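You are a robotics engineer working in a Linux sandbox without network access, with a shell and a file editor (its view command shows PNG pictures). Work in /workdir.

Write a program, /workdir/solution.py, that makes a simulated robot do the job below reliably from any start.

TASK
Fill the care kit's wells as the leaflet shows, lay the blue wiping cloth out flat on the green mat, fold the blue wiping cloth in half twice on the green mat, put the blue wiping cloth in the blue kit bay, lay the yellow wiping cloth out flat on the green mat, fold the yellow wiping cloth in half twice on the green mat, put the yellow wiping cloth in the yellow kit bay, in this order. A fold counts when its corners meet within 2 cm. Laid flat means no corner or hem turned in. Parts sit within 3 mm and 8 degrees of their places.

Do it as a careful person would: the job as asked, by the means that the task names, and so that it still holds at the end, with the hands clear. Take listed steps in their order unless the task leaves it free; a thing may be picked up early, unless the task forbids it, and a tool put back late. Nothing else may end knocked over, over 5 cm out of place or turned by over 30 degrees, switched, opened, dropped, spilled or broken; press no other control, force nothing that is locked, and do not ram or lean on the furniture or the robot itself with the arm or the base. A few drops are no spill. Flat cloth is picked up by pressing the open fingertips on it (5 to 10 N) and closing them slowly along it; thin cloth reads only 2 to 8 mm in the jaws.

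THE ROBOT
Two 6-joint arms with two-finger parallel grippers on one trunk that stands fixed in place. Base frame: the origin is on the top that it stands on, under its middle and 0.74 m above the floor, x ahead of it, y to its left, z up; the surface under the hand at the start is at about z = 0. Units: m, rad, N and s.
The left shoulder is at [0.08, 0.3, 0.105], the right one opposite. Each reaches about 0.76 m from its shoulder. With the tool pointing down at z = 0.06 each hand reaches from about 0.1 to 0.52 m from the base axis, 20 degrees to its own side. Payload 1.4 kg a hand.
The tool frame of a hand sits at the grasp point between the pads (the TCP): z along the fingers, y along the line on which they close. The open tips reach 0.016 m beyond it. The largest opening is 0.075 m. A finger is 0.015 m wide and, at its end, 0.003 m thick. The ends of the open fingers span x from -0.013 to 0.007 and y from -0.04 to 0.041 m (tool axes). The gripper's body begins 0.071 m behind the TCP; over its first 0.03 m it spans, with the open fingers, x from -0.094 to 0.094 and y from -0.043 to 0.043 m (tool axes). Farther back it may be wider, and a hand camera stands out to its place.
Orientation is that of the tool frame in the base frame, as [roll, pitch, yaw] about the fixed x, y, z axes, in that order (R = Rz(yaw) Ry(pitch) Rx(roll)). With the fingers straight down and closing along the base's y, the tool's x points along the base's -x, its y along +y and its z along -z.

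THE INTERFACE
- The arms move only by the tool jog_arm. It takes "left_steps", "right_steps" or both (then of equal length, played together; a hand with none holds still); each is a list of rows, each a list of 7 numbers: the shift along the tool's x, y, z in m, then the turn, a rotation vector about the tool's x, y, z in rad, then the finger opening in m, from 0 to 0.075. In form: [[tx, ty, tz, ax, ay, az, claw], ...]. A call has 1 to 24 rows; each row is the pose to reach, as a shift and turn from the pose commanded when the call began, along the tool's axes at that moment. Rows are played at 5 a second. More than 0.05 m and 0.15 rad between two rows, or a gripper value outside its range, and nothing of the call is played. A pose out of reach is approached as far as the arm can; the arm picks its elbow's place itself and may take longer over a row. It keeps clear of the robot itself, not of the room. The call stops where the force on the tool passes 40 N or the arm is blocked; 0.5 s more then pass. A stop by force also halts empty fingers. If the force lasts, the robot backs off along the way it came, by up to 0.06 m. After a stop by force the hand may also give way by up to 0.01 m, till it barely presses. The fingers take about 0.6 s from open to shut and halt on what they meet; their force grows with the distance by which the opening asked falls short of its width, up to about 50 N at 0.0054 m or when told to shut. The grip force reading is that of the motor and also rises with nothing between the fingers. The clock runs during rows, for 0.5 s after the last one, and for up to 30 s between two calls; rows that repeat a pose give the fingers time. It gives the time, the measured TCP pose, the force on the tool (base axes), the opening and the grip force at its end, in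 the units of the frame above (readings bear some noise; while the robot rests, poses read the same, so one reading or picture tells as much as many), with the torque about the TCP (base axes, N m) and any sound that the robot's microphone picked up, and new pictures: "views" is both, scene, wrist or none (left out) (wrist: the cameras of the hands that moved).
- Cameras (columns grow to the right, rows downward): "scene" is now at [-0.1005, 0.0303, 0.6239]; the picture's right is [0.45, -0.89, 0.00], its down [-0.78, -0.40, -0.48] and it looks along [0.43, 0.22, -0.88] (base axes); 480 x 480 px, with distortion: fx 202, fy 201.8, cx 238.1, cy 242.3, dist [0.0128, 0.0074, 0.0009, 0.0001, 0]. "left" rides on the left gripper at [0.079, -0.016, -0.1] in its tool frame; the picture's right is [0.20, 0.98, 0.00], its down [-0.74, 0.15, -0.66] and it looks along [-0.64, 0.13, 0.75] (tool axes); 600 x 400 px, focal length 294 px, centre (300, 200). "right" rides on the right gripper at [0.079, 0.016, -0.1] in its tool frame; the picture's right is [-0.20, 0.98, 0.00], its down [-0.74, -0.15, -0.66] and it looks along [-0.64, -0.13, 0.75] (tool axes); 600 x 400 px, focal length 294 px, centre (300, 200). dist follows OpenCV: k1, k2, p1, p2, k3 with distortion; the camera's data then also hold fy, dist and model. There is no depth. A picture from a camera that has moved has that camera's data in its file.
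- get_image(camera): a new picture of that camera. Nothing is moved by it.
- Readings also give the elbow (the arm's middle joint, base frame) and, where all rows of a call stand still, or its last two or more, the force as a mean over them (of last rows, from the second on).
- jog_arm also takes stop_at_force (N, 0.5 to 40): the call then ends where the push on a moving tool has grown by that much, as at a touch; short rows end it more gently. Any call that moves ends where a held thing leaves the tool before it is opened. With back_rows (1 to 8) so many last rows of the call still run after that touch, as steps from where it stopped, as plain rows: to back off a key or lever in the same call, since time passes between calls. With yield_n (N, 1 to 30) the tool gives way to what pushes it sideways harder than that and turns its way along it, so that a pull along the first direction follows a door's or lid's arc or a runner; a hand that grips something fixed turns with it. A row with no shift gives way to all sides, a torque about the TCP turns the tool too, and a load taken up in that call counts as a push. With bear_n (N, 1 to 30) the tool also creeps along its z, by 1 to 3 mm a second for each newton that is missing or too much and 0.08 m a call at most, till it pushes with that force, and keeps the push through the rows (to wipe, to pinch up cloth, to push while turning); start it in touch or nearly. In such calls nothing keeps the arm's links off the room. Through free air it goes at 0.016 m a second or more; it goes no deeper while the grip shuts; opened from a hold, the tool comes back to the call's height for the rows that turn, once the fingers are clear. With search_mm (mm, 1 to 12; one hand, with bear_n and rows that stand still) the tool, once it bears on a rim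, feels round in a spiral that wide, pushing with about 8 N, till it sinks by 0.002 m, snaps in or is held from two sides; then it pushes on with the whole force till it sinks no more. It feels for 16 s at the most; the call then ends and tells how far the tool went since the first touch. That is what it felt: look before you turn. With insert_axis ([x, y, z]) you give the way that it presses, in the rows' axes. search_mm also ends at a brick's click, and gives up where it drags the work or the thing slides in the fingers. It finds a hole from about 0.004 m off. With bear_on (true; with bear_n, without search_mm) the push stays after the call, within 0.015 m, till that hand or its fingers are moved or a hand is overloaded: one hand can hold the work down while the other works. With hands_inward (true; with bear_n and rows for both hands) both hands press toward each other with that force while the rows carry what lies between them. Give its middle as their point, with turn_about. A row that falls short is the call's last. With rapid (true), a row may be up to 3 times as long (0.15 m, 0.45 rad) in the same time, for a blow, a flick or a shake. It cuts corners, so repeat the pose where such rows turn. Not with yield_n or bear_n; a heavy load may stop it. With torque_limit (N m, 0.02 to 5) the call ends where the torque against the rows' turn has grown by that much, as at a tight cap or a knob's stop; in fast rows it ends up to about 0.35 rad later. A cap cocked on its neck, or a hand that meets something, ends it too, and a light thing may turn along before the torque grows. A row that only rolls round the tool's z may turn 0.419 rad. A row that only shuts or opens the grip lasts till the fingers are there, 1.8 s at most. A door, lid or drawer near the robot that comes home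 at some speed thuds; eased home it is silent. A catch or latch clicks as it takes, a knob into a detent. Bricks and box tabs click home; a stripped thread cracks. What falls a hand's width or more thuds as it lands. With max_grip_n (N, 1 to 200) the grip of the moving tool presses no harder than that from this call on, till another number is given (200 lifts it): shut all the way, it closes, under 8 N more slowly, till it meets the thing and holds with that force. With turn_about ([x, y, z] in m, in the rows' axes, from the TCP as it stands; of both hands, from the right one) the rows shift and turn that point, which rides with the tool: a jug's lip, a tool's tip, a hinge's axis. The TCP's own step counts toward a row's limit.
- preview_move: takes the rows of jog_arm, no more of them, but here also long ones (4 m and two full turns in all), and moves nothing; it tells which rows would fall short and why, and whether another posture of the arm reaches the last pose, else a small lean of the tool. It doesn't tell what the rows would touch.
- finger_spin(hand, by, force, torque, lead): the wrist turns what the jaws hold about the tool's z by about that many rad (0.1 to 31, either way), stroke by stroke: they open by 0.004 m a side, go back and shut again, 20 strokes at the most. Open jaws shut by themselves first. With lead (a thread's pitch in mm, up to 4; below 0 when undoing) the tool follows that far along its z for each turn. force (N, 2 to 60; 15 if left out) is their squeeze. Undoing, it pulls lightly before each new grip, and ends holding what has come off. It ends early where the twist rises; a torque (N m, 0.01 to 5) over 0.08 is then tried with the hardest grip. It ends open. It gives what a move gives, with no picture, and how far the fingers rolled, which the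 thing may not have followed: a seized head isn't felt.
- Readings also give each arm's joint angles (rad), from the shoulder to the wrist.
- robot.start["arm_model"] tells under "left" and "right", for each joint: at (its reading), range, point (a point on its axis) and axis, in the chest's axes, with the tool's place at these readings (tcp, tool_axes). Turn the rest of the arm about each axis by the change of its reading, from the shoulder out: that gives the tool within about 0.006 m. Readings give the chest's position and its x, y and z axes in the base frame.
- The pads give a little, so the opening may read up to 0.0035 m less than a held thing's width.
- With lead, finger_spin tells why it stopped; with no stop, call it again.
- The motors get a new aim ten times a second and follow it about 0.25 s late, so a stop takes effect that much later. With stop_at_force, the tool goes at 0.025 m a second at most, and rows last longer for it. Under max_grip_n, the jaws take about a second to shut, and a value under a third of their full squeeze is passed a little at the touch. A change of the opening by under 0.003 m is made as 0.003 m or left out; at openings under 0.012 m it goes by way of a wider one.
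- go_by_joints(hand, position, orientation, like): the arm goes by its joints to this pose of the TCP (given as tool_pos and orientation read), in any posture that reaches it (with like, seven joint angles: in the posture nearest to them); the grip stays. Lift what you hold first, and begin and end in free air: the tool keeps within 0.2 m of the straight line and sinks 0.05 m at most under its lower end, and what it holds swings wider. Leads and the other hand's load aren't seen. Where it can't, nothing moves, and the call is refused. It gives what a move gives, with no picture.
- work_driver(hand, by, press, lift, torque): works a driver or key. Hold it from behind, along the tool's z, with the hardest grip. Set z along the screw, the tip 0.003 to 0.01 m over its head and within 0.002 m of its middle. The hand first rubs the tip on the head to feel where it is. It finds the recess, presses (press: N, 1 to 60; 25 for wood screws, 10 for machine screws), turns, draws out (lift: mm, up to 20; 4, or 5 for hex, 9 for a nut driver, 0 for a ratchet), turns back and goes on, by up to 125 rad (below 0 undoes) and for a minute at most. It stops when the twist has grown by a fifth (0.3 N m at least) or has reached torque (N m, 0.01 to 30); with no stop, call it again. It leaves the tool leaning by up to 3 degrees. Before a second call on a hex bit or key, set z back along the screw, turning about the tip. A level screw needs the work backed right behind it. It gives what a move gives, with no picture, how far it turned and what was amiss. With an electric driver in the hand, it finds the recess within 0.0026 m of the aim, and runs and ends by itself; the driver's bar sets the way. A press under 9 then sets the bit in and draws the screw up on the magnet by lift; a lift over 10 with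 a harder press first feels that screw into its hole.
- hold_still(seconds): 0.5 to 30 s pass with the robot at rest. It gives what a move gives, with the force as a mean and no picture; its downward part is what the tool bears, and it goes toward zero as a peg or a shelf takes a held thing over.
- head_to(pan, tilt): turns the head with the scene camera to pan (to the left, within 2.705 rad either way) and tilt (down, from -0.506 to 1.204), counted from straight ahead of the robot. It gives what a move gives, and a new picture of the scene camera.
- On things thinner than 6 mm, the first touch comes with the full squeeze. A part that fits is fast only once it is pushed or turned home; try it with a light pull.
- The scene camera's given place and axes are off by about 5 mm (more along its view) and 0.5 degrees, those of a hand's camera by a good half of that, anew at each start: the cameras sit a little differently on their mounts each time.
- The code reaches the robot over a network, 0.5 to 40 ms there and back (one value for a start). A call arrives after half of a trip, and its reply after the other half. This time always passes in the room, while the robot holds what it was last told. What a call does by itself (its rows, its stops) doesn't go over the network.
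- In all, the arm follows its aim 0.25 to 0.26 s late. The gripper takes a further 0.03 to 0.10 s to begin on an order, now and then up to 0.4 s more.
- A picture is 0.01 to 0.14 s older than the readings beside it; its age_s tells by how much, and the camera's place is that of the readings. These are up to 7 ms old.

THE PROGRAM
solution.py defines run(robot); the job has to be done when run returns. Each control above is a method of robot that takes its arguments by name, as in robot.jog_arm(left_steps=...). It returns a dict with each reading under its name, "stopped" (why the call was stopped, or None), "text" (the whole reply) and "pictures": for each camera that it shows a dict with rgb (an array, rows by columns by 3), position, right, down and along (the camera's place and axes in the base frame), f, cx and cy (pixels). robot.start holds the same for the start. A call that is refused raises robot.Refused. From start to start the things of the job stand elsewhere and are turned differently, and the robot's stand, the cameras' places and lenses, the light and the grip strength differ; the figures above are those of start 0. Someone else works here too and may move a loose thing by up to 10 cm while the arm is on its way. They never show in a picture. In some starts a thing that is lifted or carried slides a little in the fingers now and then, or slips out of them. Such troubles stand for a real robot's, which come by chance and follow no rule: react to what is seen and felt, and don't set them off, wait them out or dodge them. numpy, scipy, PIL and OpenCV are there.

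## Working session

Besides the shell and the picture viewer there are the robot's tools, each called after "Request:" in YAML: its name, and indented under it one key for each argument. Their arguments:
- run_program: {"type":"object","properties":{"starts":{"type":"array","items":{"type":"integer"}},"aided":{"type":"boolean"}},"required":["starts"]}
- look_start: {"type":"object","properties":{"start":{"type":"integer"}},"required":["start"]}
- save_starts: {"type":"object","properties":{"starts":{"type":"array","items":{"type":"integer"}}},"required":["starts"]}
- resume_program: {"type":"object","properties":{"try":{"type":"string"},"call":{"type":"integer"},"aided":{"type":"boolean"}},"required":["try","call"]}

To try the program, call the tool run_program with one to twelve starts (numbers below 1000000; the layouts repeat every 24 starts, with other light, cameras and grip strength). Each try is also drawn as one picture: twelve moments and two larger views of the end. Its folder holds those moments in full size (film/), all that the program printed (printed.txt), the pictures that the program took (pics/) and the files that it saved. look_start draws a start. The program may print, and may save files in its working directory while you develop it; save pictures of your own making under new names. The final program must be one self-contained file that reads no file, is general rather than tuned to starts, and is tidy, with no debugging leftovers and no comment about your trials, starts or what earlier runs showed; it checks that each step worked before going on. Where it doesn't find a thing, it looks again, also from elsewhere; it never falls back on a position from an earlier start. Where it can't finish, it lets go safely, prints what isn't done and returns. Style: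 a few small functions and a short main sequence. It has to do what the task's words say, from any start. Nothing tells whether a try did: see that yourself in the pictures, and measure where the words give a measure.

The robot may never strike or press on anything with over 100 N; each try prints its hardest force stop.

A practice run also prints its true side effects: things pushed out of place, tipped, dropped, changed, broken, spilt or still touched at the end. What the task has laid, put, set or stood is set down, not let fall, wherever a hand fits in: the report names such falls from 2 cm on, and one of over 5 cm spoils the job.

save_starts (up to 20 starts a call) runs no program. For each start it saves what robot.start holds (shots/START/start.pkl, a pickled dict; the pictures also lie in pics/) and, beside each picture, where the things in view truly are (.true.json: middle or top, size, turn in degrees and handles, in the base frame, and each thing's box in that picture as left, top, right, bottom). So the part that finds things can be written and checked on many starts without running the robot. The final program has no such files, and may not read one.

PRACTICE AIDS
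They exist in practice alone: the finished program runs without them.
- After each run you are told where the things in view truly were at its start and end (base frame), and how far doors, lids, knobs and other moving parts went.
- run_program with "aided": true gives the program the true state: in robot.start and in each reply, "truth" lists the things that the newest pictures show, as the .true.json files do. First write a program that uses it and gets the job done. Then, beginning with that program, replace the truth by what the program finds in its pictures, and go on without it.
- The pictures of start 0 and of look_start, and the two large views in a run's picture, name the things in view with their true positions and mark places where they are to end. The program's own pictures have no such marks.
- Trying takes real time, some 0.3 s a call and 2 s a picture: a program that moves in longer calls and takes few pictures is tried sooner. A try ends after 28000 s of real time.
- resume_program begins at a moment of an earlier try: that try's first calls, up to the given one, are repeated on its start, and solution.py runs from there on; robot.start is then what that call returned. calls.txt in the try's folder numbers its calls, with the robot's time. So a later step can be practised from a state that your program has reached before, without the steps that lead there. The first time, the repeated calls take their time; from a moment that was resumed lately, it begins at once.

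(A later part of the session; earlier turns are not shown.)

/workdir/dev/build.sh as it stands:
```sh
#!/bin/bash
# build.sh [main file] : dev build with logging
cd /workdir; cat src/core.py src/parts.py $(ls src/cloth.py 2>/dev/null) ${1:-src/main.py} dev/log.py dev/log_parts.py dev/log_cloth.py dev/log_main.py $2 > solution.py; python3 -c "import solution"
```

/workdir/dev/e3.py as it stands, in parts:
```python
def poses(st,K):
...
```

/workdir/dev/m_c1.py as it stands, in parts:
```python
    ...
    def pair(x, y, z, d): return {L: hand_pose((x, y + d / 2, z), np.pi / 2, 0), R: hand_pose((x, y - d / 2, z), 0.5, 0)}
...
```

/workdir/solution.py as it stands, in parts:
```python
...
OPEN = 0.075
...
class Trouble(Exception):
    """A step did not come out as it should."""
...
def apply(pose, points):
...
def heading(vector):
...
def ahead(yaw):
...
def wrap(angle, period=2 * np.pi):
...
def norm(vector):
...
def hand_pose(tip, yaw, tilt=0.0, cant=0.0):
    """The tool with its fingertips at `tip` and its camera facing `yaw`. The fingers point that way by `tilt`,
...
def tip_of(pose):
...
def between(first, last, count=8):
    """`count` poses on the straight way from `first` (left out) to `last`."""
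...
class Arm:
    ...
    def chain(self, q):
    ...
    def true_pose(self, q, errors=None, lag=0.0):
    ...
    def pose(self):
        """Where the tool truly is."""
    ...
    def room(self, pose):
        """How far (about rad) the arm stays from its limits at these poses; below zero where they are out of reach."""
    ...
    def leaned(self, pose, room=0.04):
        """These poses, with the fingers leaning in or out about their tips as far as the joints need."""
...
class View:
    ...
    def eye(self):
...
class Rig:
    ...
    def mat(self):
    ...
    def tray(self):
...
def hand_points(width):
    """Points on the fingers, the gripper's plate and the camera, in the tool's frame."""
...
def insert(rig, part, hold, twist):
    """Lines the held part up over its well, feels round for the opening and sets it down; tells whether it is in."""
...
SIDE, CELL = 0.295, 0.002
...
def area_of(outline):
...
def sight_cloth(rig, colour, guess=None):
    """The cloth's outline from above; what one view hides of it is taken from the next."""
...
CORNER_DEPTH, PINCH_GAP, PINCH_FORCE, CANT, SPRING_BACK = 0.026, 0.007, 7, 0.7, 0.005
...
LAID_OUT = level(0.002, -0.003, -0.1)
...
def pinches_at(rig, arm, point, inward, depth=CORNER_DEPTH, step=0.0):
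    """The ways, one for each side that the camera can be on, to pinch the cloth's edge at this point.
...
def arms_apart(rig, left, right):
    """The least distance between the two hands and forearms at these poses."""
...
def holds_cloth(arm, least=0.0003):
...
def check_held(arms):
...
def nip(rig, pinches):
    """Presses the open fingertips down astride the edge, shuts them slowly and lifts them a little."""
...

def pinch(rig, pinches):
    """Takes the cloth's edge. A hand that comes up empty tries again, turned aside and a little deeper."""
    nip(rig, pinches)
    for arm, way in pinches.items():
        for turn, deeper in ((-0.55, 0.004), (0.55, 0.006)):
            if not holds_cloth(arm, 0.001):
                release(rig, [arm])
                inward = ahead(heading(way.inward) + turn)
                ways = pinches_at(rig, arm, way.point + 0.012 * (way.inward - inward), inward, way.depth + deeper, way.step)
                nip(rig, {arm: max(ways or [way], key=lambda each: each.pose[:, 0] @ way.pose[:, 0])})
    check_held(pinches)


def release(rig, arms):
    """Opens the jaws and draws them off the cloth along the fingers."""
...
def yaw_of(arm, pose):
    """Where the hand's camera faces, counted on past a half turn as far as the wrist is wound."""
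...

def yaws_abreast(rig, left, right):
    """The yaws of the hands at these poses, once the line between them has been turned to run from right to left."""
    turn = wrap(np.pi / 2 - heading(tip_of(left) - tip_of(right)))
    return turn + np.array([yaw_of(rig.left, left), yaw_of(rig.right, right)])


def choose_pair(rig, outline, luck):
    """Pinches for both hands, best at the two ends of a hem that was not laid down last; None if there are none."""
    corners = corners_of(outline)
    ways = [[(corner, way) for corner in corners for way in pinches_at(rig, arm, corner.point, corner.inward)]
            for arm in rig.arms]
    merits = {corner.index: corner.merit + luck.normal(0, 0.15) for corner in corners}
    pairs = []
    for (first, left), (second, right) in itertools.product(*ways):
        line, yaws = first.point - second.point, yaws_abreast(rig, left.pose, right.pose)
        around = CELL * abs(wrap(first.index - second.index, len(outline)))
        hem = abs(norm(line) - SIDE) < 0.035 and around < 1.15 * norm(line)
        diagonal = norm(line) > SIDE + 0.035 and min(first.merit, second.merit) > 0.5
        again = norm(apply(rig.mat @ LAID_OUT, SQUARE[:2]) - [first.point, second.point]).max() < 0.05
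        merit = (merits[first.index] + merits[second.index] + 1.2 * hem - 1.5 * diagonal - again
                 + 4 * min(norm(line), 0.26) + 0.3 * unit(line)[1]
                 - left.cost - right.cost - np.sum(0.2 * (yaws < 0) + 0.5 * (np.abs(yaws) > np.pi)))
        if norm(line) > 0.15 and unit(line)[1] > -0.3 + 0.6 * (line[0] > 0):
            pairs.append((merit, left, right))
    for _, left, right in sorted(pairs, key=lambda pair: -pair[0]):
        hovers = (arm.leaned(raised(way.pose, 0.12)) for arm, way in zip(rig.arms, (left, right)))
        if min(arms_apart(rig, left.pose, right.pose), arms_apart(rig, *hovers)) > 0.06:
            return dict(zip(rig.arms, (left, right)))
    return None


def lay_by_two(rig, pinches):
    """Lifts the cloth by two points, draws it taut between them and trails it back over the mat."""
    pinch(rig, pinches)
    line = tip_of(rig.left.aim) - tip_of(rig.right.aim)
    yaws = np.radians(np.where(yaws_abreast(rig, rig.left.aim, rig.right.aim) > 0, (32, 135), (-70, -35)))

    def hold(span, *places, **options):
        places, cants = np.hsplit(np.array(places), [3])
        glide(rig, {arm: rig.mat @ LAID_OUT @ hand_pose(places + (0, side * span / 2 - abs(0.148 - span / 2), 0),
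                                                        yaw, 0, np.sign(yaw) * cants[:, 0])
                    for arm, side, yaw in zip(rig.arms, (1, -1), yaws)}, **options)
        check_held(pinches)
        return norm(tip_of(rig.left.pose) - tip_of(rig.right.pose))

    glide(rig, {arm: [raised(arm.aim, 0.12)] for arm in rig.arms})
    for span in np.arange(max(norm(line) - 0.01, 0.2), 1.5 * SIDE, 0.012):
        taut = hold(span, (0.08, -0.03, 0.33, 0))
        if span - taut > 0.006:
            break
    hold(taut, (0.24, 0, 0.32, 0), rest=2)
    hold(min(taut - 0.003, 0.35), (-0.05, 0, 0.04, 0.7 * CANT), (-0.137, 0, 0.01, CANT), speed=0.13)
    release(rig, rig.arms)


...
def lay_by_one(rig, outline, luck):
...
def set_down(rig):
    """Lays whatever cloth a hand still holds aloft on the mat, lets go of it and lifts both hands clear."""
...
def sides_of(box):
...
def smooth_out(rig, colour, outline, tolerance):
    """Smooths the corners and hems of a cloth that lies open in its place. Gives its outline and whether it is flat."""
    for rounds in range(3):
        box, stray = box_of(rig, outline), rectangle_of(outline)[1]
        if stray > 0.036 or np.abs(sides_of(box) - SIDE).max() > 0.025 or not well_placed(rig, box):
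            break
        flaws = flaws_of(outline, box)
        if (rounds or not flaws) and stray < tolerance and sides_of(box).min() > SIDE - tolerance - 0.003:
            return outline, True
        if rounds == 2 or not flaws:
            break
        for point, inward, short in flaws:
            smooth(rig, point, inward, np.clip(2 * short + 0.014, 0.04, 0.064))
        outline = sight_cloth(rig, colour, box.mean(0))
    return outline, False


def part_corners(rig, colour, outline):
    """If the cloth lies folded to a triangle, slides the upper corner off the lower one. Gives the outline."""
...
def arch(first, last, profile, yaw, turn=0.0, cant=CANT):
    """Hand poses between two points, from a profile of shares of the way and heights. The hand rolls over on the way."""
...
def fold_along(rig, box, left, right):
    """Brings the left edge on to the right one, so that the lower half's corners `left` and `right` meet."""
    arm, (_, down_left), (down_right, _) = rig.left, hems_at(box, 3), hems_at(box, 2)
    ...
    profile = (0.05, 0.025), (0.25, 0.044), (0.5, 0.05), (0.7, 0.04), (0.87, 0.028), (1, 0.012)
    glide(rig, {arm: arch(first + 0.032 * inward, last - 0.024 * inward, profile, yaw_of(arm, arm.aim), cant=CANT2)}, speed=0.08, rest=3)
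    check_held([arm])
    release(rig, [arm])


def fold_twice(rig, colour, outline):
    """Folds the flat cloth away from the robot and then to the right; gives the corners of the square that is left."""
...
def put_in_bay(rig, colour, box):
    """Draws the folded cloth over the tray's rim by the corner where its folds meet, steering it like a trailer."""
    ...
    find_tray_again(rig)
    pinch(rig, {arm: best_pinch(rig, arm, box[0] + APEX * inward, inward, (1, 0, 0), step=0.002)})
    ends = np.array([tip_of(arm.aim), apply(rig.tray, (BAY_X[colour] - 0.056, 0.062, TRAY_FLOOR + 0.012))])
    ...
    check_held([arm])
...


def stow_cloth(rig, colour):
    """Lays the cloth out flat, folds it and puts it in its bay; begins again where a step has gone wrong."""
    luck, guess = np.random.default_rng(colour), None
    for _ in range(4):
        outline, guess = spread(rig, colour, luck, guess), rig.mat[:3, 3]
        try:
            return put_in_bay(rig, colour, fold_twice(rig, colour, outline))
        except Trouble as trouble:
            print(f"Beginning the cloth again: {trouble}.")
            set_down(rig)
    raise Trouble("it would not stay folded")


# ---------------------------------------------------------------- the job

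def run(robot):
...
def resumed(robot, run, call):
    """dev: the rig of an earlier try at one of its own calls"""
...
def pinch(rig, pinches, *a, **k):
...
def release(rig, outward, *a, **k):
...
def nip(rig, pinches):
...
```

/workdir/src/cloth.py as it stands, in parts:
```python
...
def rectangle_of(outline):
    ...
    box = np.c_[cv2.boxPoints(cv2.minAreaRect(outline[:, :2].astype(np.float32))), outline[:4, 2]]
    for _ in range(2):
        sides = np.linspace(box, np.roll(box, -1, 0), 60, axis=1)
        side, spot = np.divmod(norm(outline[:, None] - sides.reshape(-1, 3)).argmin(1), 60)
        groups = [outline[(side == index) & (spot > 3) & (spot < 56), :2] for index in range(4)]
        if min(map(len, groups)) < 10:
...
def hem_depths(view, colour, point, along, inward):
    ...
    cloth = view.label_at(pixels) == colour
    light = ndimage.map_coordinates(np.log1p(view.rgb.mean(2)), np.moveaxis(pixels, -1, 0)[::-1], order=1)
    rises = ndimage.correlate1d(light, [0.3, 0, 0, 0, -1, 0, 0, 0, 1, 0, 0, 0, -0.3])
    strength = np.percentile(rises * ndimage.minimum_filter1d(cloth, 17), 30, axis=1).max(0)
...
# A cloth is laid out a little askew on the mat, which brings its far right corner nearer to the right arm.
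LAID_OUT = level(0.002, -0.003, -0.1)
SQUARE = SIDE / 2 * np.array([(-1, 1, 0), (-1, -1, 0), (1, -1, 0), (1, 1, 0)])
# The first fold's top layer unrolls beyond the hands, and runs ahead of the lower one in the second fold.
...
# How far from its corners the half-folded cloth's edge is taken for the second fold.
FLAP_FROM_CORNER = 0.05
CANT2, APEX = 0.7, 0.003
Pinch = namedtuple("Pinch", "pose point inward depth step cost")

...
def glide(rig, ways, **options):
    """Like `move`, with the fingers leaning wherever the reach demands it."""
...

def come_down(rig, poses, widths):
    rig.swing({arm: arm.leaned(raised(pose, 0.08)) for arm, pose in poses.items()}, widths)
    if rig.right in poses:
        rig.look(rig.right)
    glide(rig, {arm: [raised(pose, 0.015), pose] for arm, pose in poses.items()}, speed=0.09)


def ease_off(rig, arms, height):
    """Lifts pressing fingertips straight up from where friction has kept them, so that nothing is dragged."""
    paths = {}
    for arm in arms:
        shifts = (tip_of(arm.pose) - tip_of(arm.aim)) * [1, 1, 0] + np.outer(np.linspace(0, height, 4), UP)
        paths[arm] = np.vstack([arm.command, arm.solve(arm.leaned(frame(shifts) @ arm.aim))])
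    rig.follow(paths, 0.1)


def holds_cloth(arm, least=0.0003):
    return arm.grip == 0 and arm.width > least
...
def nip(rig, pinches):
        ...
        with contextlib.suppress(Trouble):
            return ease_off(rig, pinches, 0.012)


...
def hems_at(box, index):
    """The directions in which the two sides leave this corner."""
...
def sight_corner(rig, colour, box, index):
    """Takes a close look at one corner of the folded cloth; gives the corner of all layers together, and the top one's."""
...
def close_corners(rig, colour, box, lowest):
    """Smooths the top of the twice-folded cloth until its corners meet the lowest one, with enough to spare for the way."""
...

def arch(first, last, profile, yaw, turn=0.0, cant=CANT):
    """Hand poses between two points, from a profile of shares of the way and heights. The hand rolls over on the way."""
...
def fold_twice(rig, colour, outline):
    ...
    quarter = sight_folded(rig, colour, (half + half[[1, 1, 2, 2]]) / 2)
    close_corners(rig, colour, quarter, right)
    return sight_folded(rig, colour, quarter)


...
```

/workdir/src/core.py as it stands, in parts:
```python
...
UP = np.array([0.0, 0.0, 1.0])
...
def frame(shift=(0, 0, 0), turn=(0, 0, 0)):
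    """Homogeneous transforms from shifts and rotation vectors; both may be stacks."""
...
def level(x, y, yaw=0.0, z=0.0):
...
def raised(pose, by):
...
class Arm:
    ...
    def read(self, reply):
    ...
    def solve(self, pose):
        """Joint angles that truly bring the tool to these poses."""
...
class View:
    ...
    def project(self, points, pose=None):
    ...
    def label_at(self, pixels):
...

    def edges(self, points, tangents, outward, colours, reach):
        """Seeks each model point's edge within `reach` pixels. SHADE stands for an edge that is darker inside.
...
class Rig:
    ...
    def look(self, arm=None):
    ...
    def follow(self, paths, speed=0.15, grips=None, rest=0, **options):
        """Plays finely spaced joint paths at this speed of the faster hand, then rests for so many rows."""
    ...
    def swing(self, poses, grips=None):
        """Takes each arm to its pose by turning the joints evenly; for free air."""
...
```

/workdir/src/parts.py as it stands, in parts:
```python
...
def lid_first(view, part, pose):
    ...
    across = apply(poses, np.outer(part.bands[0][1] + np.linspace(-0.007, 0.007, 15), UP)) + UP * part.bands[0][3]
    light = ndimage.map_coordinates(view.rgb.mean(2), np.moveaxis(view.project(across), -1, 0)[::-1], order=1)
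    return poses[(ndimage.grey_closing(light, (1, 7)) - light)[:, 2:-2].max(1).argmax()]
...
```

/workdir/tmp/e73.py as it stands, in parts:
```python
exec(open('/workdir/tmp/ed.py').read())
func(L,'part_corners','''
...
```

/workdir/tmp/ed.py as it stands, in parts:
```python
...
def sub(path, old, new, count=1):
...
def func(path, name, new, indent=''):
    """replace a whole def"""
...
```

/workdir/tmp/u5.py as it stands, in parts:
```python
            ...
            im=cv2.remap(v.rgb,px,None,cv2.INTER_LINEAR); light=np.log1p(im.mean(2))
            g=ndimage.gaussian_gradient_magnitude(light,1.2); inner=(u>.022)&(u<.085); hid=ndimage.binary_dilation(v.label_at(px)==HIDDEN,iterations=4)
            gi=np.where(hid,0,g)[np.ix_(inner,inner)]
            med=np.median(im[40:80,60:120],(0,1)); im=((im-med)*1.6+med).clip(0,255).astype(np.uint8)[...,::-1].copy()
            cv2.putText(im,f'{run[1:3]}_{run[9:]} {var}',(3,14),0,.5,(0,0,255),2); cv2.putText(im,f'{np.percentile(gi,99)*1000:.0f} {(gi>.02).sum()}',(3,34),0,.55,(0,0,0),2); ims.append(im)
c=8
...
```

View /workdir/tmp/a.png

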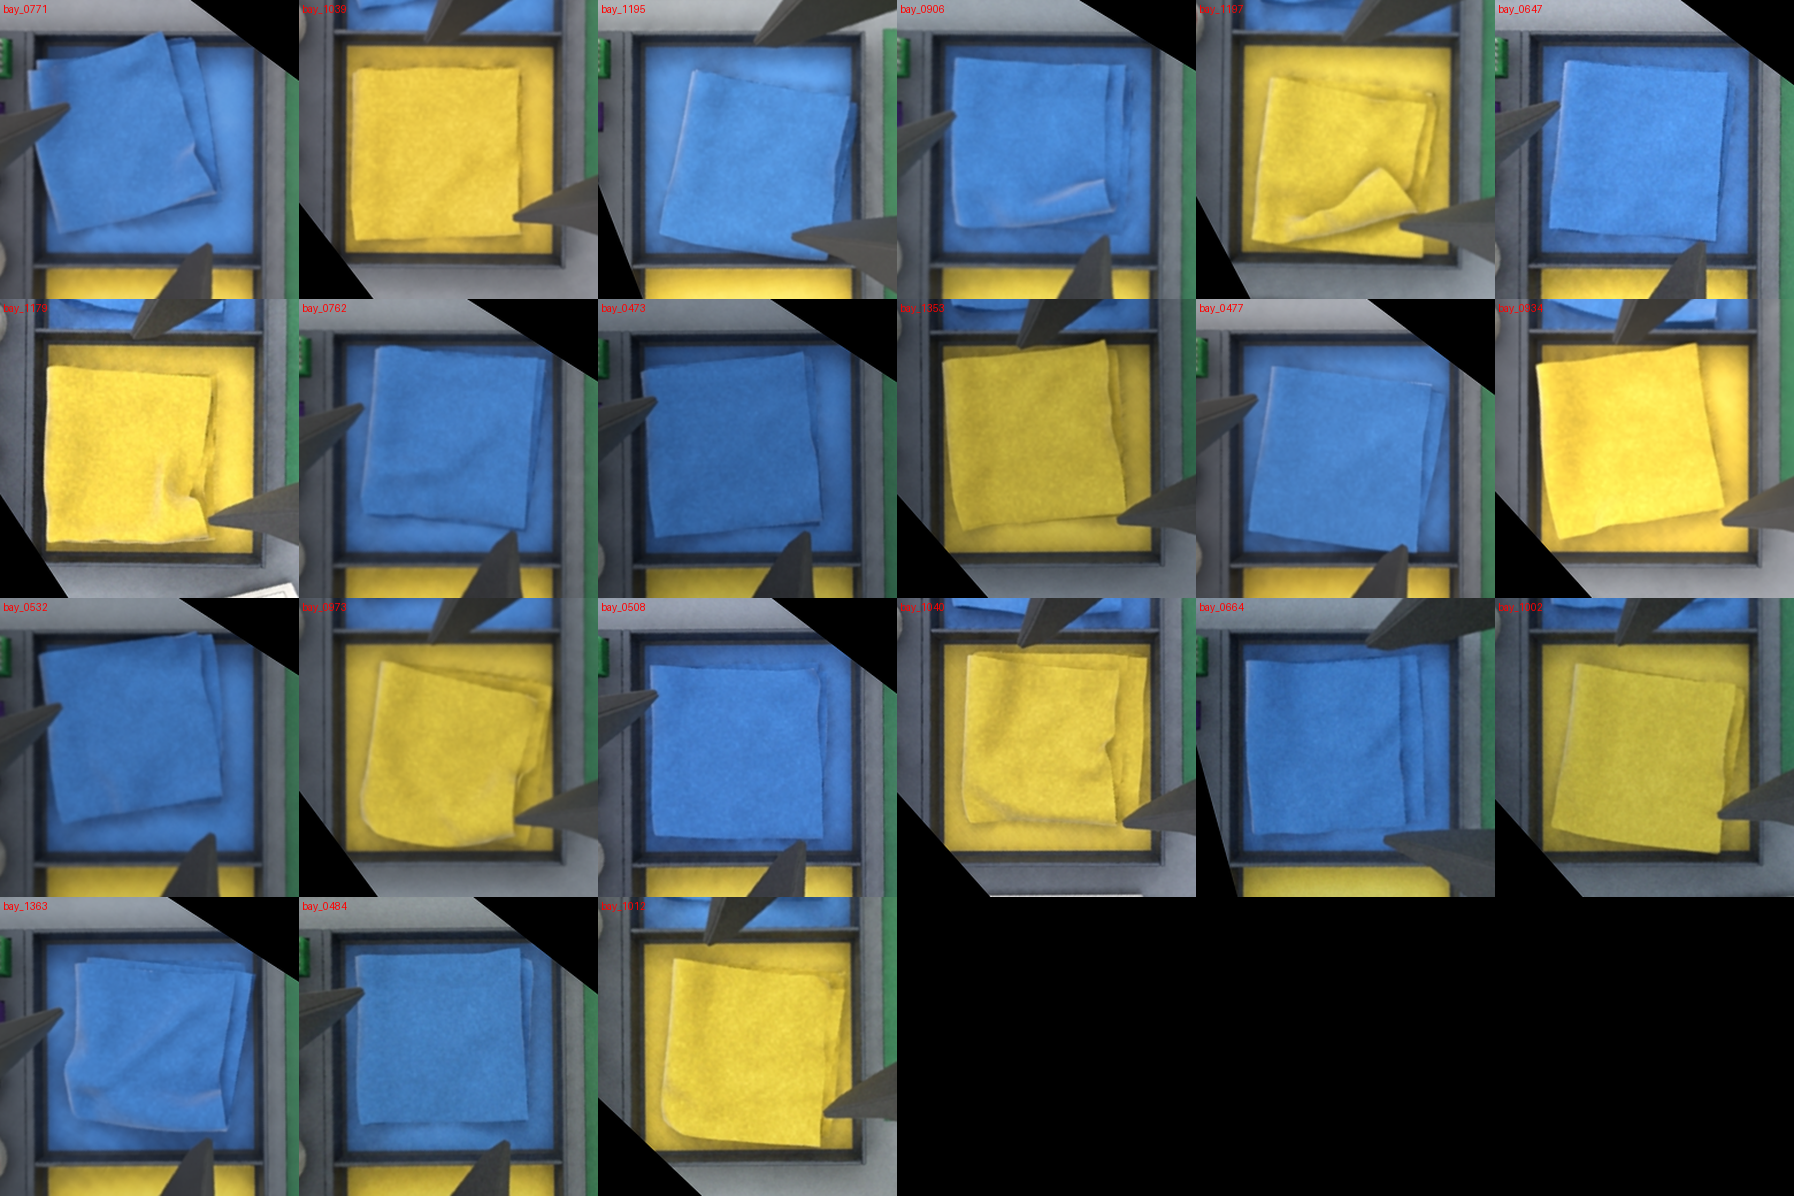

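```bash
cd /workdir && cat > tmp/u9.py <<'E'
import pickle,sys,glob,numpy as np
sys.path.insert(0,'.')
import solution as S
from solution import *
print=__builtins__.print
np.set_printoptions(suppress=True,precision=3,linewidth=200)
out=[]
for f in sorted(glob.glob(f'runs/{sys.argv[1]}_start*/dev.pkl')):
    run=f.split('/')[1]; d=pickle.load(open(f,'rb')); rig=S.resumed(None,run,max(d['states']))
    pl=d['plays']
    for (n0,p0),(n,p) in zip(pl,pl[1:]):
        A=[arm.true_pose(x[0]) for arm,x in zip(rig.arms,p0)]; B=[arm.true_pose(x[0]) for arm,x in zip(rig.arms,p)]
        if max(norm(tip_of(a)-tip_of(b)) for a,b in zip(A,B))<.06: continue
        held=all(x[4]<.011 for x in p) and all(x[4]<.011 for x in p0)
        if held: W=[arm.leaned(between(a,b,8),.03) for arm,a,b in zip(rig.arms,A,B)]
        else: W=[arm.true_pose(np.linspace(x[0],y[0],9)) for arm,x,y in zip(rig.arms,p0,p)]
        if norm(tip_of(W[0])-tip_of(W[1])).min()>.38: continue
        ds=np.array([arms_apart(rig,a,b) for a,b in zip(*W)])
        out.append((round(np.nanmin(ds),3),run,n,held,ds[[0,-1]],[round(np.degrees(yaw_of(m,x))) for m,x in zip(rig.arms,A)],[round(np.degrees(yaw_of(m,x))) for m,x in zip(rig.arms,B)]))
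for o in sorted(out,key=lambda o:o[0])[:30]: print(*o)
print(len(out))
E
python3 tmp/u9.py 070
```

```text
0.013 070_start48 526 False [0.347 0.062] [82, -32] [88, 89]
0.014 070_start49 749 True [0.028 0.119] [74, -21] [20, 126]
0.017 070_start51 772 True [0.053 0.114] [115, -47] [20, 126]
0.02 070_start47 1090 True [0.037 0.114] [78, 44] [19, 126]
0.02 070_start53 1010 True [0.03  0.114] [91, -41] [21, 126]
0.022 070_start47 1083 False [0.025 0.064] [15, 44] [15, 44]
0.023 070_start48 533 True [0.086 0.129] [88, 89] [21, 127]
0.026 070_start47 1085 False [0.06  0.026] [78, 44] [78, 44]
0.026 070_start50 553 False [0.057 0.027] [-10, 22] [-28, 49]
0.029 070_start47 1076 False [0.044 0.05 ] [15, 44] [15, 44]
0.029 070_start47 1089 True [0.029 0.036] [78, 44] [78, 44]
0.029 070_start48 256 True [0.051 0.128] [88, -29] [21, 127]
0.032 070_start38 832 True [0.032 0.037] [-76, -48] [-76, -48]
0.032 070_start38 909 True [0.054 0.137] [68, -30] [21, 126]
0.032 070_start49 727 True [0.032 0.035] [-84, -55] [-84, -55]
0.032 070_start50 634 True [0.071 0.136] [95, -28] [20, 127]
0.033 070_start50 555 False [0.033 0.086] [-28, 49] [-28, 46]
0.034 070_start46 719 True [0.046 0.13 ] [95, 10] [19, 127]
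0.035 070_start48 749 True [0.035 0.039] [-79, -58] [-79, -59]
0.037 070_start49 723 False [0.063 0.037] [-84, -55] [-84, -55]
0.037 070_start49 728 True [0.037 0.119] [-84, -55] [-71, -41]
0.037 070_start53 982 True [0.056 0.038] [46, 13] [46, 12]
0.038 070_start52 725 True [0.062 0.138] [87, -26] [21, 126]
0.039 070_start38 828 False [0.064 0.039] [-76, -48] [-76, -48]
0.039 070_start38 833 True [0.039 0.113] [-76, -48] [-71, -40]
0.039 070_start48 745 False [0.062 0.039] [-79, -58] [-79, -58]
0.039 070_start51 793 True [0.067 0.155] [79, -45] [21, 126]
0.039 070_start52 274 True [0.093 0.134] [116, 82] [21, 127]
0.039 070_start53 978 False [0.059 0.041] [46, 12] [46, 12]
0.04 070_start48 750 True [0.04  0.112] [-79, -59] [-71, -39]
1834
```

```bash
cd /workdir && cat tmp/ed.py && cat > tmp/e12.py <<'E'
exec(open('tmp/ed.py').read())
sub(L,'''LAID_OUT = level(0.002, -0.003, -0.1)
''','''LAID_OUT = level(0.005, -0.006, -0.1)
# The hands are this far apart when they hold a hem taut, which they first do at this place (x, y, z, cant).
HEM_SPAN, ALOFT = 0.252, (0.08, -0.045, 0.33, 0)
''')
sub(L,'''FLAP_FROM_CORNER = 0.05
CANT2, APEX = 0.7, 0.003
''','''FLAP_FROM_CORNER = 0.053
''')
func(L,'come_down','''def come_down(rig, poses, widths):
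    rig.swing({arm: arm.leaned(raised(pose, 0.08)) for arm, pose in poses.items()}, widths)
    if rig.right in poses:
        rig.look(rig.right)
    glide(rig, {arm: [raised(pose, 0.012)] for arm, pose in poses.items()}, speed=0.12)
    glide(rig, {arm: [pose] for arm, pose in poses.items()}, speed=0.04)
''')
func(L,'ease_off','''def ease_off(rig, arms, height):
    """Lifts pressing fingertips straight up from where friction has kept them, so that nothing is dragged."""
    def path(arm):
        shifts = (tip_of(arm.pose) - tip_of(arm.aim)) * [1, 1, 0] + np.outer(np.linspace(0, height, 4), UP)
        return np.vstack([arm.command, arm.solve(arm.leaned(frame(shifts) @ arm.aim))])

    for _ in range(2):
        with contextlib.suppress(Trouble):
            return rig.follow({arm: path(arm) for arm in arms}, 0.1)
''')
sub(L,'''    for _ in range(2):
        with contextlib.suppress(Trouble):
            return ease_off(rig, pinches, 0.012)
''','''    ease_off(rig, pinches, 0.012)
''')
E
python3 tmp/e12.py; git -C /workdir status 2>/dev/null | head -2; sed -n 1,60p dev/m_dry2.py; cat dev/dry.py
```

```text
import re
def sub(path, old, new, count=1):
    s=open(path).read(); assert old in s, old[:60]; open(path,'w').write(s.replace(old,new,count))
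def func(path, name, new, indent=''):
    """replace a whole def"""
    s=open(path).read(); a=s.index(f'\n{indent}def {name}(')+1
    m=re.search(r'\n\n+(?=' + (r'\S' if not indent else r'(?:    )?\S') + ')', s[a:]); b=a+m.start() if m else len(s.rstrip('\n'))
    new=new.strip('\n')
    open(path,'w').write(s[:a]+new+s[b:] if new else s[:a]+s[b:].lstrip('\n'))
C,P,L='/workdir/src/core.py','/workdir/src/parts.py','/workdir/src/cloth.py'


def run(robot):
    rig = resumed(robot, '010_start1', 163); r = np.random.default_rng(0); out = []
    for colour in (BLUE, YELLOW): stow_cloth(rig, colour)
    for k in range(int(os.environ.get('M', 0))):
        part = PARTS[k % 7]; side = 0 if part.round else r.integers(2); key = part.bands[0]
        place = level(r.uniform(.18, .46), r.uniform(.1, .4), r.uniform(0, 6.28), .002) @ frame((-.02, 0, key[2 + side]), (0, np.pi / 2, 0)) @ level(0, 0, side * np.pi / 2)
        rig.swing({rig.left: rig.viewpoint(rig.left, (.3, .25, .28), (.33, .25, 0))}, {rig.left: OPEN}); t = time.time(); H = []
        for a in np.radians([100, 180, 260]): rig.viewpoint(rig.left, place[:3, 3] + .25 * UP + .09 * ahead(heading(place[:3, 3] - rig.left.base) + a), place[:3, 3])
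        old = rig.set_grip; rig.set_grip = lambda arm, w: (H.append(arm.aim), old(arm, w))
        try: stand_up(rig, part, place, {}); res = _show(H[1] @ np.linalg.inv(H[0]) @ place), np.degrees(np.arccos([-H[0][2, 2], -H[1][2, 2]])).round()
        except Trouble as e: res = e
        rig.set_grip = old; out.append(f'{part.name} {place[:2, 3].round(2)} {res} {time.time() - t:.1f}')
    print('\n'.join(out))
"""dry run of solution.py on a mock robot (perfect tracking, grey pictures). args: run whose last truth is used"""
import sys,os,pickle,numpy as np
sys.path.insert(0,'/workdir'); os.makedirs('/tmp/'+os.environ.get('N','025')+'_start'+os.environ.get('K','1'),exist_ok=True); os.chdir('/tmp/'+os.environ.get('N','025')+'_start'+os.environ.get('K','1')); open('log.txt','w')
import solution as S
start=pickle.load(open('/workdir/shots/1/start.pkl','rb'))
views=pickle.load(open(f'/workdir/runs/{sys.argv[1] if len(sys.argv)>1 else "010_start1"}/dev.pkl','rb'))['views']
truth=[v['truth'] for v in views if v['truth'] and sum(o['name']=='wiping cloth' for o in v['truth'])==2][-1]
class Refused(Exception): pass
class R:
    start=start; Refused=Refused; t=0
    def reply(s,**k): return dict(time=R.t,stopped=None,text='',truth=truth,**k)
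    def head_to(s,**k): return s.reply()
    def hold_still(s,**k): return s.reply()
    def get_image(s,camera):
        p=dict(start['pictures'][camera]); p['rgb']=p['rgb']*0+150; return s.reply(pictures={camera:p})
    def jog_arm(s,**k):
        out={}
        for a in S._S['rig'].arms:
            q,w=a.q,a.width
            if a.side+'_steps' in k:
                rows=np.array(k[a.side+'_steps']); P=S.frame(rows[:,:3],rows[:,3:6]); st=np.linalg.inv(np.r_[[np.eye(4)],P[:-1]])@P; m=3 if k.get('rapid') else 1
                if S.norm(st[:,:3,3]).max()>.05*m or S.norm(S.turn_of(st)).max()>.15*m: raise Refused('row too long')
                q=a.inverse(a.chain(a.command)[-1]@a.tool@P[-1]); w=max(rows[-1,6],.003); n=len(rows)
            out.update({a.side+'_joint angles':np.insert(q,2,0),a.side+'_gripper_width':w,a.side+'_ft_force':[0]*3,a.side+'_ft_torque':[0]*3,a.side+'_tool_pos':[0]*3})
        R.t+=n/5+.5
        return s.reply(**out)
os.environ['DRY']='1'
def rect(x0,x1,y0,y1):
    c=np.array([(x0,y0,.004),(x1,y0,.004),(x1,y1,.004),(x0,y1,.004)])*[.1475,.1475,1]
    return S.apply(S.level(.335,.25)@S.LAID_OUT,np.vstack([np.linspace(a,b,int(S.norm(a-b)/.002),endpoint=False) for a,b in zip(c,np.roll(c,-1,0))]))
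RECT=dict(f=rect(-1,1,-1,1),n=rect(-1,0,-1,1),q=rect(-1,0,-1,0),N=rect(0,1,-1,1),Q=rect(0,1,-1,0))
import itertools; O=pickle.load(open("/workdir/tmp/outlines.pkl","rb")); O=itertools.cycle([RECT[k] if k in RECT else O[int(k)][3] for k in os.environ.get("FROM","7").split(",")]); S.sight_cloth=lambda rig,*a,**k:(S.overlook(rig,np.array([.33,.24,0])),next(O))[1]
_eu=S.even_up
def eu(*a,**k):
    try: return _eu(*a,**k)
    except S.Trouble as t:
        if 'meet' not in str(t): raise
        return a[4]
S.even_up=eu; S.hem_depths=lambda *a:(0.,0.)
S.run(R()); L=open('log.txt').read().split('\n'); print('\n'.join(l[:200] for l in (L[-14:] if any('Traceback' in l for l in L) else L[-40:])))
```

```bash
cd /workdir && cat > tmp/e13.py <<'E'
exec(open('tmp/ed.py').read())
func(L,'arms_apart','''def arms_apart(rig, ways):
    """The least distance between the two hands and forearms on these ways; an arm that has none stays where it is."""
    clouds = []
    for arm in rig.arms:
        poses = arm.leaned(np.array(ways.get(arm, [arm.aim])))
        links = arm.chain(arm.solve(poses))
        knots = [*(apply(links[joint], arm.points[joint]) for joint in (2, 3)), apply(poses, (-0.044, 0, -0.09))]
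        bones = np.linspace(knots[:-1], knots[1:], 8)[..., None, :] + 0.04 * np.vstack([np.eye(3), -np.eye(3)])
        clouds.append(np.hstack([apply(poses, hand_points(OPEN)[::5]), *np.concatenate(bones)]))
    return norm(clouds[0][:, :, None] - clouds[1][:, None]).min()
''')
func(L,'pinch','''def pinch(rig, pinches):
    """Takes the cloth's edge. A hand that comes up empty tries again, turned aside and a little deeper."""
    nip(rig, pinches)
    for (arm, way), (turn, deeper) in itertools.product(pinches.items(), ((-0.55, 0.004), (0.55, 0.006))):
        if not holds_cloth(arm, 0.001):
            release(rig, [arm])
            inward = ahead(heading(way.inward) + turn)
            ways = pinches_at(rig, arm, way.point + 0.012 * (way.inward - inward), inward, way.depth + deeper, way.step)
            free = (each for each in ways if each.pose[:, 0] @ way.pose[:, 0] > 0
                    and arms_apart(rig, {arm: [each.pose, raised(each.pose, 0.08)]}) > 0.035)
            nip(rig, {arm: next(free, way._replace(depth=way.depth + 2 * deeper))})
    check_held(pinches)
''')
func(L,'yaws_abreast','''def yaws_abreast(rig, left, right):
    """The yaws of the hands at these poses, once the line between them has been turned to run from right to left."""
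    turn = wrap(np.pi / 2 - heading(tip_of(left) - tip_of(right)))
    return turn + np.array([yaw_of(rig.left, left), yaw_of(rig.right, right)])


def abreast(rig, poses, span, *places):
    """The ways on which the hands, from these poses, carry the cloth `span` wide through the places (x, y, z, cant)."""
    yaws = np.radians(np.where(yaws_abreast(rig, *poses) > 0, (32, 135), (-70, -35)))
    places, cants = np.hsplit(np.array(places), [3])
    places[:, 1] -= max(abs(span - HEM_SPAN) - 0.022, 0)  # What hangs beyond the hands is kept off the tray.
    return {arm: rig.mat @ LAID_OUT @ hand_pose(places + (0, side * span / 2, 0), yaw, 0, np.sign(yaw) * cants[:, 0])
            for arm, side, yaw in zip(rig.arms, (1, -1), yaws)}


def room_for_both(rig, left, right):
    """Whether the hands keep clear of each other as they pinch at these poses and lift the cloth."""
    low = {arm: [pose, raised(pose, 0.12)] for arm, pose in zip(rig.arms, (left, right))}
    high = abreast(rig, (left, right), max(norm(tip_of(left) - tip_of(right)), 0.2), ALOFT)
    return (arms_apart(rig, low) > 0.06
            and arms_apart(rig, {arm: between(low[arm][1], high[arm][0]) for arm in rig.arms}) > 0.03)
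''')
sub(L,'''    for _, left, right in sorted(pairs, key=lambda pair: -pair[0]):
        hovers = (arm.leaned(raised(way.pose, 0.12)) for arm, way in zip(rig.arms, (left, right)))
        if min(arms_apart(rig, left.pose, right.pose), arms_apart(rig, *hovers)) > 0.06:
            return dict(zip(rig.arms, (left, right)))
''','''    for _, left, right in sorted(pairs, key=lambda pair: -pair[0]):
        if room_for_both(rig, left.pose, right.pose):
            return dict(zip(rig.arms, (left, right)))
''')
func(L,'lay_by_two','''def lay_by_two(rig, pinches):
    """Lifts the cloth by two points, draws it taut between them and trails it back over the mat."""
    pinch(rig, pinches)
    poses = [arm.aim for arm in rig.arms]

    def hold(span, *places, **options):
        glide(rig, abreast(rig, poses, span, *places), **options)
        check_held(pinches)
        return norm(tip_of(rig.left.pose) - tip_of(rig.right.pose))

    glide(rig, {arm: [raised(arm.aim, 0.12)] for arm in rig.arms})
    for span in np.arange(max(norm(tip_of(poses[0]) - tip_of(poses[1])) - 0.01, 0.2), 1.5 * SIDE, 0.012):
        taut = hold(span, ALOFT)
        if span - taut > 0.006:
            break
    hold(taut, (0.237, 0, 0.32, 0), rest=2)
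    hold(min(taut - 0.003, 0.35), (-0.05, 0, 0.04, 0.7 * CANT), (-0.137, 0, 0.01, CANT), speed=0.13)
    release(rig, rig.arms)
''')
sub(L,'''        if (rounds or not flaws) and stray < tolerance and sides_of(box).min() > SIDE - tolerance - 0.003:
''','''        shortfall = max(stray, SIDE - 0.003 - sides_of(box).min(), 2 * (SIDE - np.sqrt(area_of(outline))))
        if (rounds or not flaws) and shortfall < tolerance:
''')
func(L,'spread','''def lay_out(rig, colour, outline, luck, one_handed):
    """Takes the cloth up and lays it on the mat, more open than before if all goes well."""
    outline = part_corners(rig, colour, outline)
    if not one_handed and (pair := choose_pair(rig, outline, luck)):
        lay_by_two(rig, pair)
    else:
        lay_by_one(rig, outline, luck)
''')
func(L,'stow_cloth','''def stow_cloth(rig, colour):
    """Lays the cloth out until it is flat, folds it and puts it in its bay; begins again where a step has gone wrong."""
    luck, guess = np.random.default_rng(colour), None
    for rounds in range(1, 60):
        try:
            outline, guess = sight_cloth(rig, colour, guess), rig.mat[:3, 3]
            outline, flat = smooth_out(rig, colour, outline, min(0.009 + 0.0002 * rounds, 0.014))
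            if flat:
                return put_in_bay(rig, colour, fold_twice(rig, colour, outline))
            lay_out(rig, colour, outline, luck, rounds % 7 == 0 and area_of(outline) < 0.55 * SIDE ** 2)
        except Trouble as trouble:
            print(f"Laying the cloth out again: {trouble}.")
            set_down(rig)
    raise Trouble("it would not lie flat and stay folded")
''')
sub(L,'''box[0] + APEX * inward''','''box[0] + 0.002 * inward''')
sub(L,'''    glide(rig, {arm: arch(first + 0.032 * inward, last - 0.024 * inward, profile, yaw_of(arm, arm.aim), cant=CANT2)}, speed=0.08, rest=3)
''','''    way = arch(first + 0.032 * inward, last - 0.021 * inward, profile, yaw_of(arm, arm.aim), cant=0.95)
    glide(rig, {arm: way}, speed=0.08, rest=3)
''')
E
python3 tmp/e13.py; cat > tmp/u10.py <<'E'
import pickle,sys,glob,numpy as np
sys.path.insert(0,'.')
import solution as S
from solution import *
print=__builtins__.print
np.set_printoptions(suppress=True,precision=3,linewidth=200)
for run in ('070_start37','070_start38','070_start39'):
  rig=S.resumed(None,run,300)
  for yaw in (135,-35):
    for dy in (-.02,0):
        p=rig.mat@LAID_OUT@hand_pose((.237,-.126+dy,.32),np.radians(yaw)); a=rig.right; l=a.leaned(p,.055)
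        print(run,yaw,dy,tip_of(l),a.room(l),a.solve(l),np.degrees(np.arccos(-l[2,2])))
E
dev/build.sh src/main.py 2>&1 | tail -3; python3 tmp/u10.py
```

```text
070_start37 135 -0.02 [0.56  0.072 0.32 ] 0.0716066200109714 [ 0.712  0.66   0.598  0.789  1.59  -1.534] 60.99999999990209
070_start37 135 0 [0.562 0.092 0.32 ] 0.05812625828735603 [ 0.733  0.716  0.531  0.765  1.59  -1.513] 62.99999999990106
070_start37 -35 -0.02 [0.56  0.072 0.32 ] 0.06500337549572599 [0.539 0.678 0.565 0.77  1.439 1.351] 62.99999999989888
070_start37 -35 0 [0.562 0.092 0.32 ] 0.059707087148345474 [0.564 0.715 0.539 0.724 1.439 1.378] 64.99999999989792
070_start38 135 -0.02 [0.55 0.08 0.32] 0.07045754103146755 [ 0.737  0.662  0.592  0.768  1.637 -1.59 ] 60.999999999901604
070_start38 135 0 [0.552 0.1   0.32 ] 0.05634786532465617 [ 0.758  0.72   0.522  0.746  1.637 -1.57 ] 62.999999999900616
070_start38 -35 -0.02 [0.55 0.08 0.32] 0.0680208027873797 [0.563 0.669 0.58  0.739 1.485 1.294] 62.99999999989838
070_start38 -35 0 [0.552 0.1   0.32 ] 0.06233187312722892 [0.587 0.707 0.552 0.694 1.485 1.321] 64.99999999989745
070_start39 135 -0.02 [0.572 0.066 0.32 ] 0.07208374441743018 [ 0.719  0.68   0.6    0.791  1.633 -1.547] 61.99999999990144
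070_start39 135 0 [0.574 0.086 0.32 ] 0.05729136301996966 [ 0.74   0.74   0.526  0.77   1.633 -1.527] 63.999999999900425
070_start39 -35 -0.02 [0.572 0.066 0.32 ] 0.06478188914855598 [0.548 0.696 0.564 0.776 1.481 1.341] 63.999999999898264
070_start39 -35 0 [0.574 0.086 0.32 ] 0.05828426856518489 [0.572 0.737 0.531 0.733 1.481 1.367] 65.9999999998973
```

```bash
cd /workdir && sed -n 300,314p src/core.py && cat > tmp/e14.py <<'E'
exec(open('tmp/ed.py').read())
sub(C,'''    def edges(self, points, tangents''','''    def light_at(self, pixels):
        return ndimage.map_coordinates(np.log1p(self.rgb.mean(2)), np.moveaxis(pixels, -1, 0)[::-1], order=1)

    def edges(self, points, tangents''')
sub(L,'''    light = ndimage.map_coordinates(np.log1p(view.rgb.mean(2)), np.moveaxis(pixels, -1, 0)[::-1], order=1)
    rises = ndimage.correlate1d(light, [''','''    rises = ndimage.correlate1d(view.light_at(pixels), [''')
sub(P,'''ndimage.map_coordinates(view.rgb.mean(2), np.moveaxis(view.project(across), -1, 0)[::-1], order=1)''','''np.exp(view.light_at(view.project(across)))''')
sub(L,'''def arch(first''','''def check_near_corners(rig, colour, box):
    """Checks that the twice-folded cloth's near corners meet as well, and that no pleat casts a shadow beside them."""
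    rim, top = sight_corner(rig, colour, box, 1)
    view = rig.look(rig.left)
    pixels = view.project(box[1] + np.mgrid[0.024:0.085:0.001, 0.024:0.085:0.001].T @ hems_at(box, 1))
    cloth = ndimage.minimum_filter(view.label_at(pixels) == colour, 9)
    shading = ndimage.gaussian_gradient_magnitude(view.light_at(pixels), 1.2)
    if norm(top - rim) > 0.022 or np.percentile(shading * cloth, 99) > 0.045:
        raise Trouble("the second fold has a pleat in it")


def arch(first''')
sub(L,'''    close_corners(rig, colour, quarter, right)
''','''    close_corners(rig, colour, quarter, right)
    check_near_corners(rig, colour, quarter)
''')
E
python3 tmp/e14.py; sed -i 's/hid=ndimage.binary_dilation(v.label_at(px)==HIDDEN,iterations=4)/hid=~ndimage.minimum_filter(np.isin(v.label_at(px),(BLUE,YELLOW)),9)/; s/ims.append(im)$/ims.append(im); print(run[9:],round(np.percentile(gi,99)*1000),end=" | ")/' tmp/u5.py; python3 tmp/u5.py; python3 dev/meas.py 070 q | head -70
```

```text
    def ground(self, pixels, height):
        """Where the rays through these pixels meet the level `height`."""
        flat = (np.asarray(pixels, float) - self.centre) / self.focal
        rays = np.concatenate([flat, np.ones_like(flat[..., :1])], -1) @ self.pose[:3, :3].T
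        return self.eye + rays * (height - self.eye[2]) / np.minimum(rays[..., 2:], -1e-3)

    def label_at(self, pixels):
        column, row = np.moveaxis(np.rint(pixels).astype(int), -1, 0)
        rows, columns = self.labels.shape
        inside = (column >= 0) & (column < columns) & (row >= 0) & (row < rows)
        return np.where(inside, self.labels[row.clip(0, rows - 1), column.clip(0, columns - 1)], HIDDEN)

    def edges(self, points, tangents, outward, colours, reach):
        """Seeks each model point's edge within `reach` pixels. SHADE stands for an edge that is darker inside.

37 24 | 37 17 | 38 18 | 39 69 | 39 146 | 46 17 | 46 31 | 47 18 | 48 19 | 48 15 | 48 15 | 49 14 | 49 15 | 49 16 | 50 16 | 50 15 | 51 17 | 51 17 | 51 26 | 52 18 | 52 23 | 53 17 | 54 18 | 54 17 | start37 2 top [15, 16] z10 rim [2, -2] sep [0, 20] || 2 top [14, 17] z9 rim [1, -2] sep [0, 21] || 2 top [0, -2] z10 rim [0, -2] sep [0, 13]
start37 2 top [5, -1] z17 rim [3, -2] sep [0, 4] || 2 top [5, 2] z14 rim [2, 1] sep [0, 4]
start38 2 top [5, 7] z14 rim [-2, -1] sep [0, 9] || 2 top [7, 24] z13 rim [-2, -2] sep [0, 27] || 2 top [8, -7] z23 rim [0, 1] sep [0, 4] || 2 top [5, 0] z20 rim [0, 1] sep [0, 6]
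start39 2 top [2, 17] z14 rim [-1, 3] sep [0, 22] || 2 top [0, 1] z15 rim [0, 3] sep [0, 5]
start39 2 top [-4, 4] z17 rim [0, -4] sep [9, 11] || 2 top [-4, 3] z17 rim [0, -3] sep [8, 9]
start46 2 top [0, -4] z12 rim [1, -1] sep [4, 16] || 2 top [-1, 0] z10 rim [0, -1] sep [5, 17] || 2 top [0, 1] z11 rim [2, -1] sep [5, 10]
start46 2 top [2, 0] z11 rim [1, -3] sep [8, 17] || 2 top [1, 2] z10 rim [1, 0] sep [7, 16] || 2 top [1, 0] z10 rim [2, 0] sep [8, 11] || 2 top [2, 0] z8 rim [1, 0] sep [6, 10] || 2 top [5, -2] z24 rim [4, 0] sep [0, 4] || 2 top [3, -1] z16 rim [3, 0] sep [0, 0]
start47 2 top [-3, -5] z19 rim [1, -1] sep [5, 20] || 2 top [0, -2] z15 rim [1, -2] sep [3, 19] || 2 top [0, -1] z15 rim [1, -1] sep [4, 9]
start48 2 top [3, -2] z22 rim [1, -1] sep [0, 9] || 2 top [1, 0] z16 rim [1, -1] sep [0, 9]
start48 2 top [1, -5] z11 rim [1, -2] sep [0, 0] || 2 top [-1, -1] z8 rim [-1, -2] sep [0, 5] || 2 top [-1, -1] z8 rim [-2, -3] sep [0, 5] || 2 top [2, -6] z21 rim [2, -1] sep [0, 10] || 2 top [0, -2] z17 rim [0, -1] sep [0, 9]
start49 2 top [10, -1] z24 rim [2, -2] sep [0, 30] || 2 top [2, 0] z20 rim [2, -2] sep [0, 28] || 2 top [1, -1] z18 rim [2, 0] sep [0, 16]
start49 2 top [10, -13] z20 rim [9, 0] sep [0, 7] || 2 top [1, -1] z14 rim [1, 1] sep [0, 11] || 2 top [0, -2] z14 rim [0, 0] sep [0, 11] || 2 top [-3, 5] z13 rim [1, -1] sep [4, 6] || 2 top [3, 0] z12 rim [1, -1] sep [0, 4]
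start50 2 top [2, -8] z14 rim [1, -3] sep [0, 15] || 2 top [2, 0] z11 rim [2, -2] sep [0, 15]
start50 2 top [16, -12] z26 rim [-1, -3] sep [0, 8] || 2 top [6, -3] z22 rim [1, -2] sep [0, 9]
start51 2 top [8, -16] z20 rim [1, -1] sep [6, 8] || 2 top [2, -8] z20 rim [0, -1] sep [6, 6] || 2 top [2, -8] z19 rim [1, -1] sep [6, 6]
start51 2 top [3, -1] z13 rim [3, 1] sep [0, 7] || 2 top [2, -8] z10 rim [1, 0] sep [0, 0] || 2 top [2, 0] z10 rim [2, 0] sep [0, 8] || 2 top [1, -3] z20 rim [2, -2] sep [9, 16] || 2 top [2, -3] z18 rim [2, -1] sep [9, 14] || 2 top [2, -2] z17 rim [3, -1] sep [11, 13] || 2 top [1, 1] z15 rim [3, 0] sep [12, 10]
start52 2 top [4, -2] z15 rim [1, -2] sep [0, 16] || 2 top [1, 0] z14 rim [0, -2] sep [0, 15] || 2 top [3, 0] z14 rim [0, -1] sep [0, 10]
start52 2 top [0, -1] z13 rim [0, 0] sep [0, 3] || 2 top [-1, 1] z9 rim [-1, -1] sep [0, 4]
start53 2 top [1, 3] z30 rim [1, -1] sep [15, 20] || 2 top [0, 8] z26 rim [0, -2] sep [10, 19] || 2 top [-4, 11] z21 rim [2, -3] sep [10, 16] || 2 top [-5, 10] z12 rim [2, -1] sep [8, 11] || 2 top [1, -2] z11 rim [1, 0] sep [0, 6] || 2 top [-2, 1] z12 rim [-2, 2] sep [0, 9]
start54 2 top [-1, 2] z15 rim [-2, -5] sep [0, 15] || 2 top [0, 1] z10 rim [0, -2] sep [0, 14]
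start54 2 top [26, -25] z21 rim [1, -7] sep [0, 0] || 2 top [1, -4] z24 rim [3, -7] sep [19, 11] || 2 top [15, -5] z19 rim [1, -7] sep [0, 12] || 2 top [1, -4] z18 rim [-1, -6] sep [8, 7] || 2 top [11, -10] z18 rim [6, -2] sep [0, 13] || 2 top [4, -15] z19 rim [5, -1] sep [0, 0]
```

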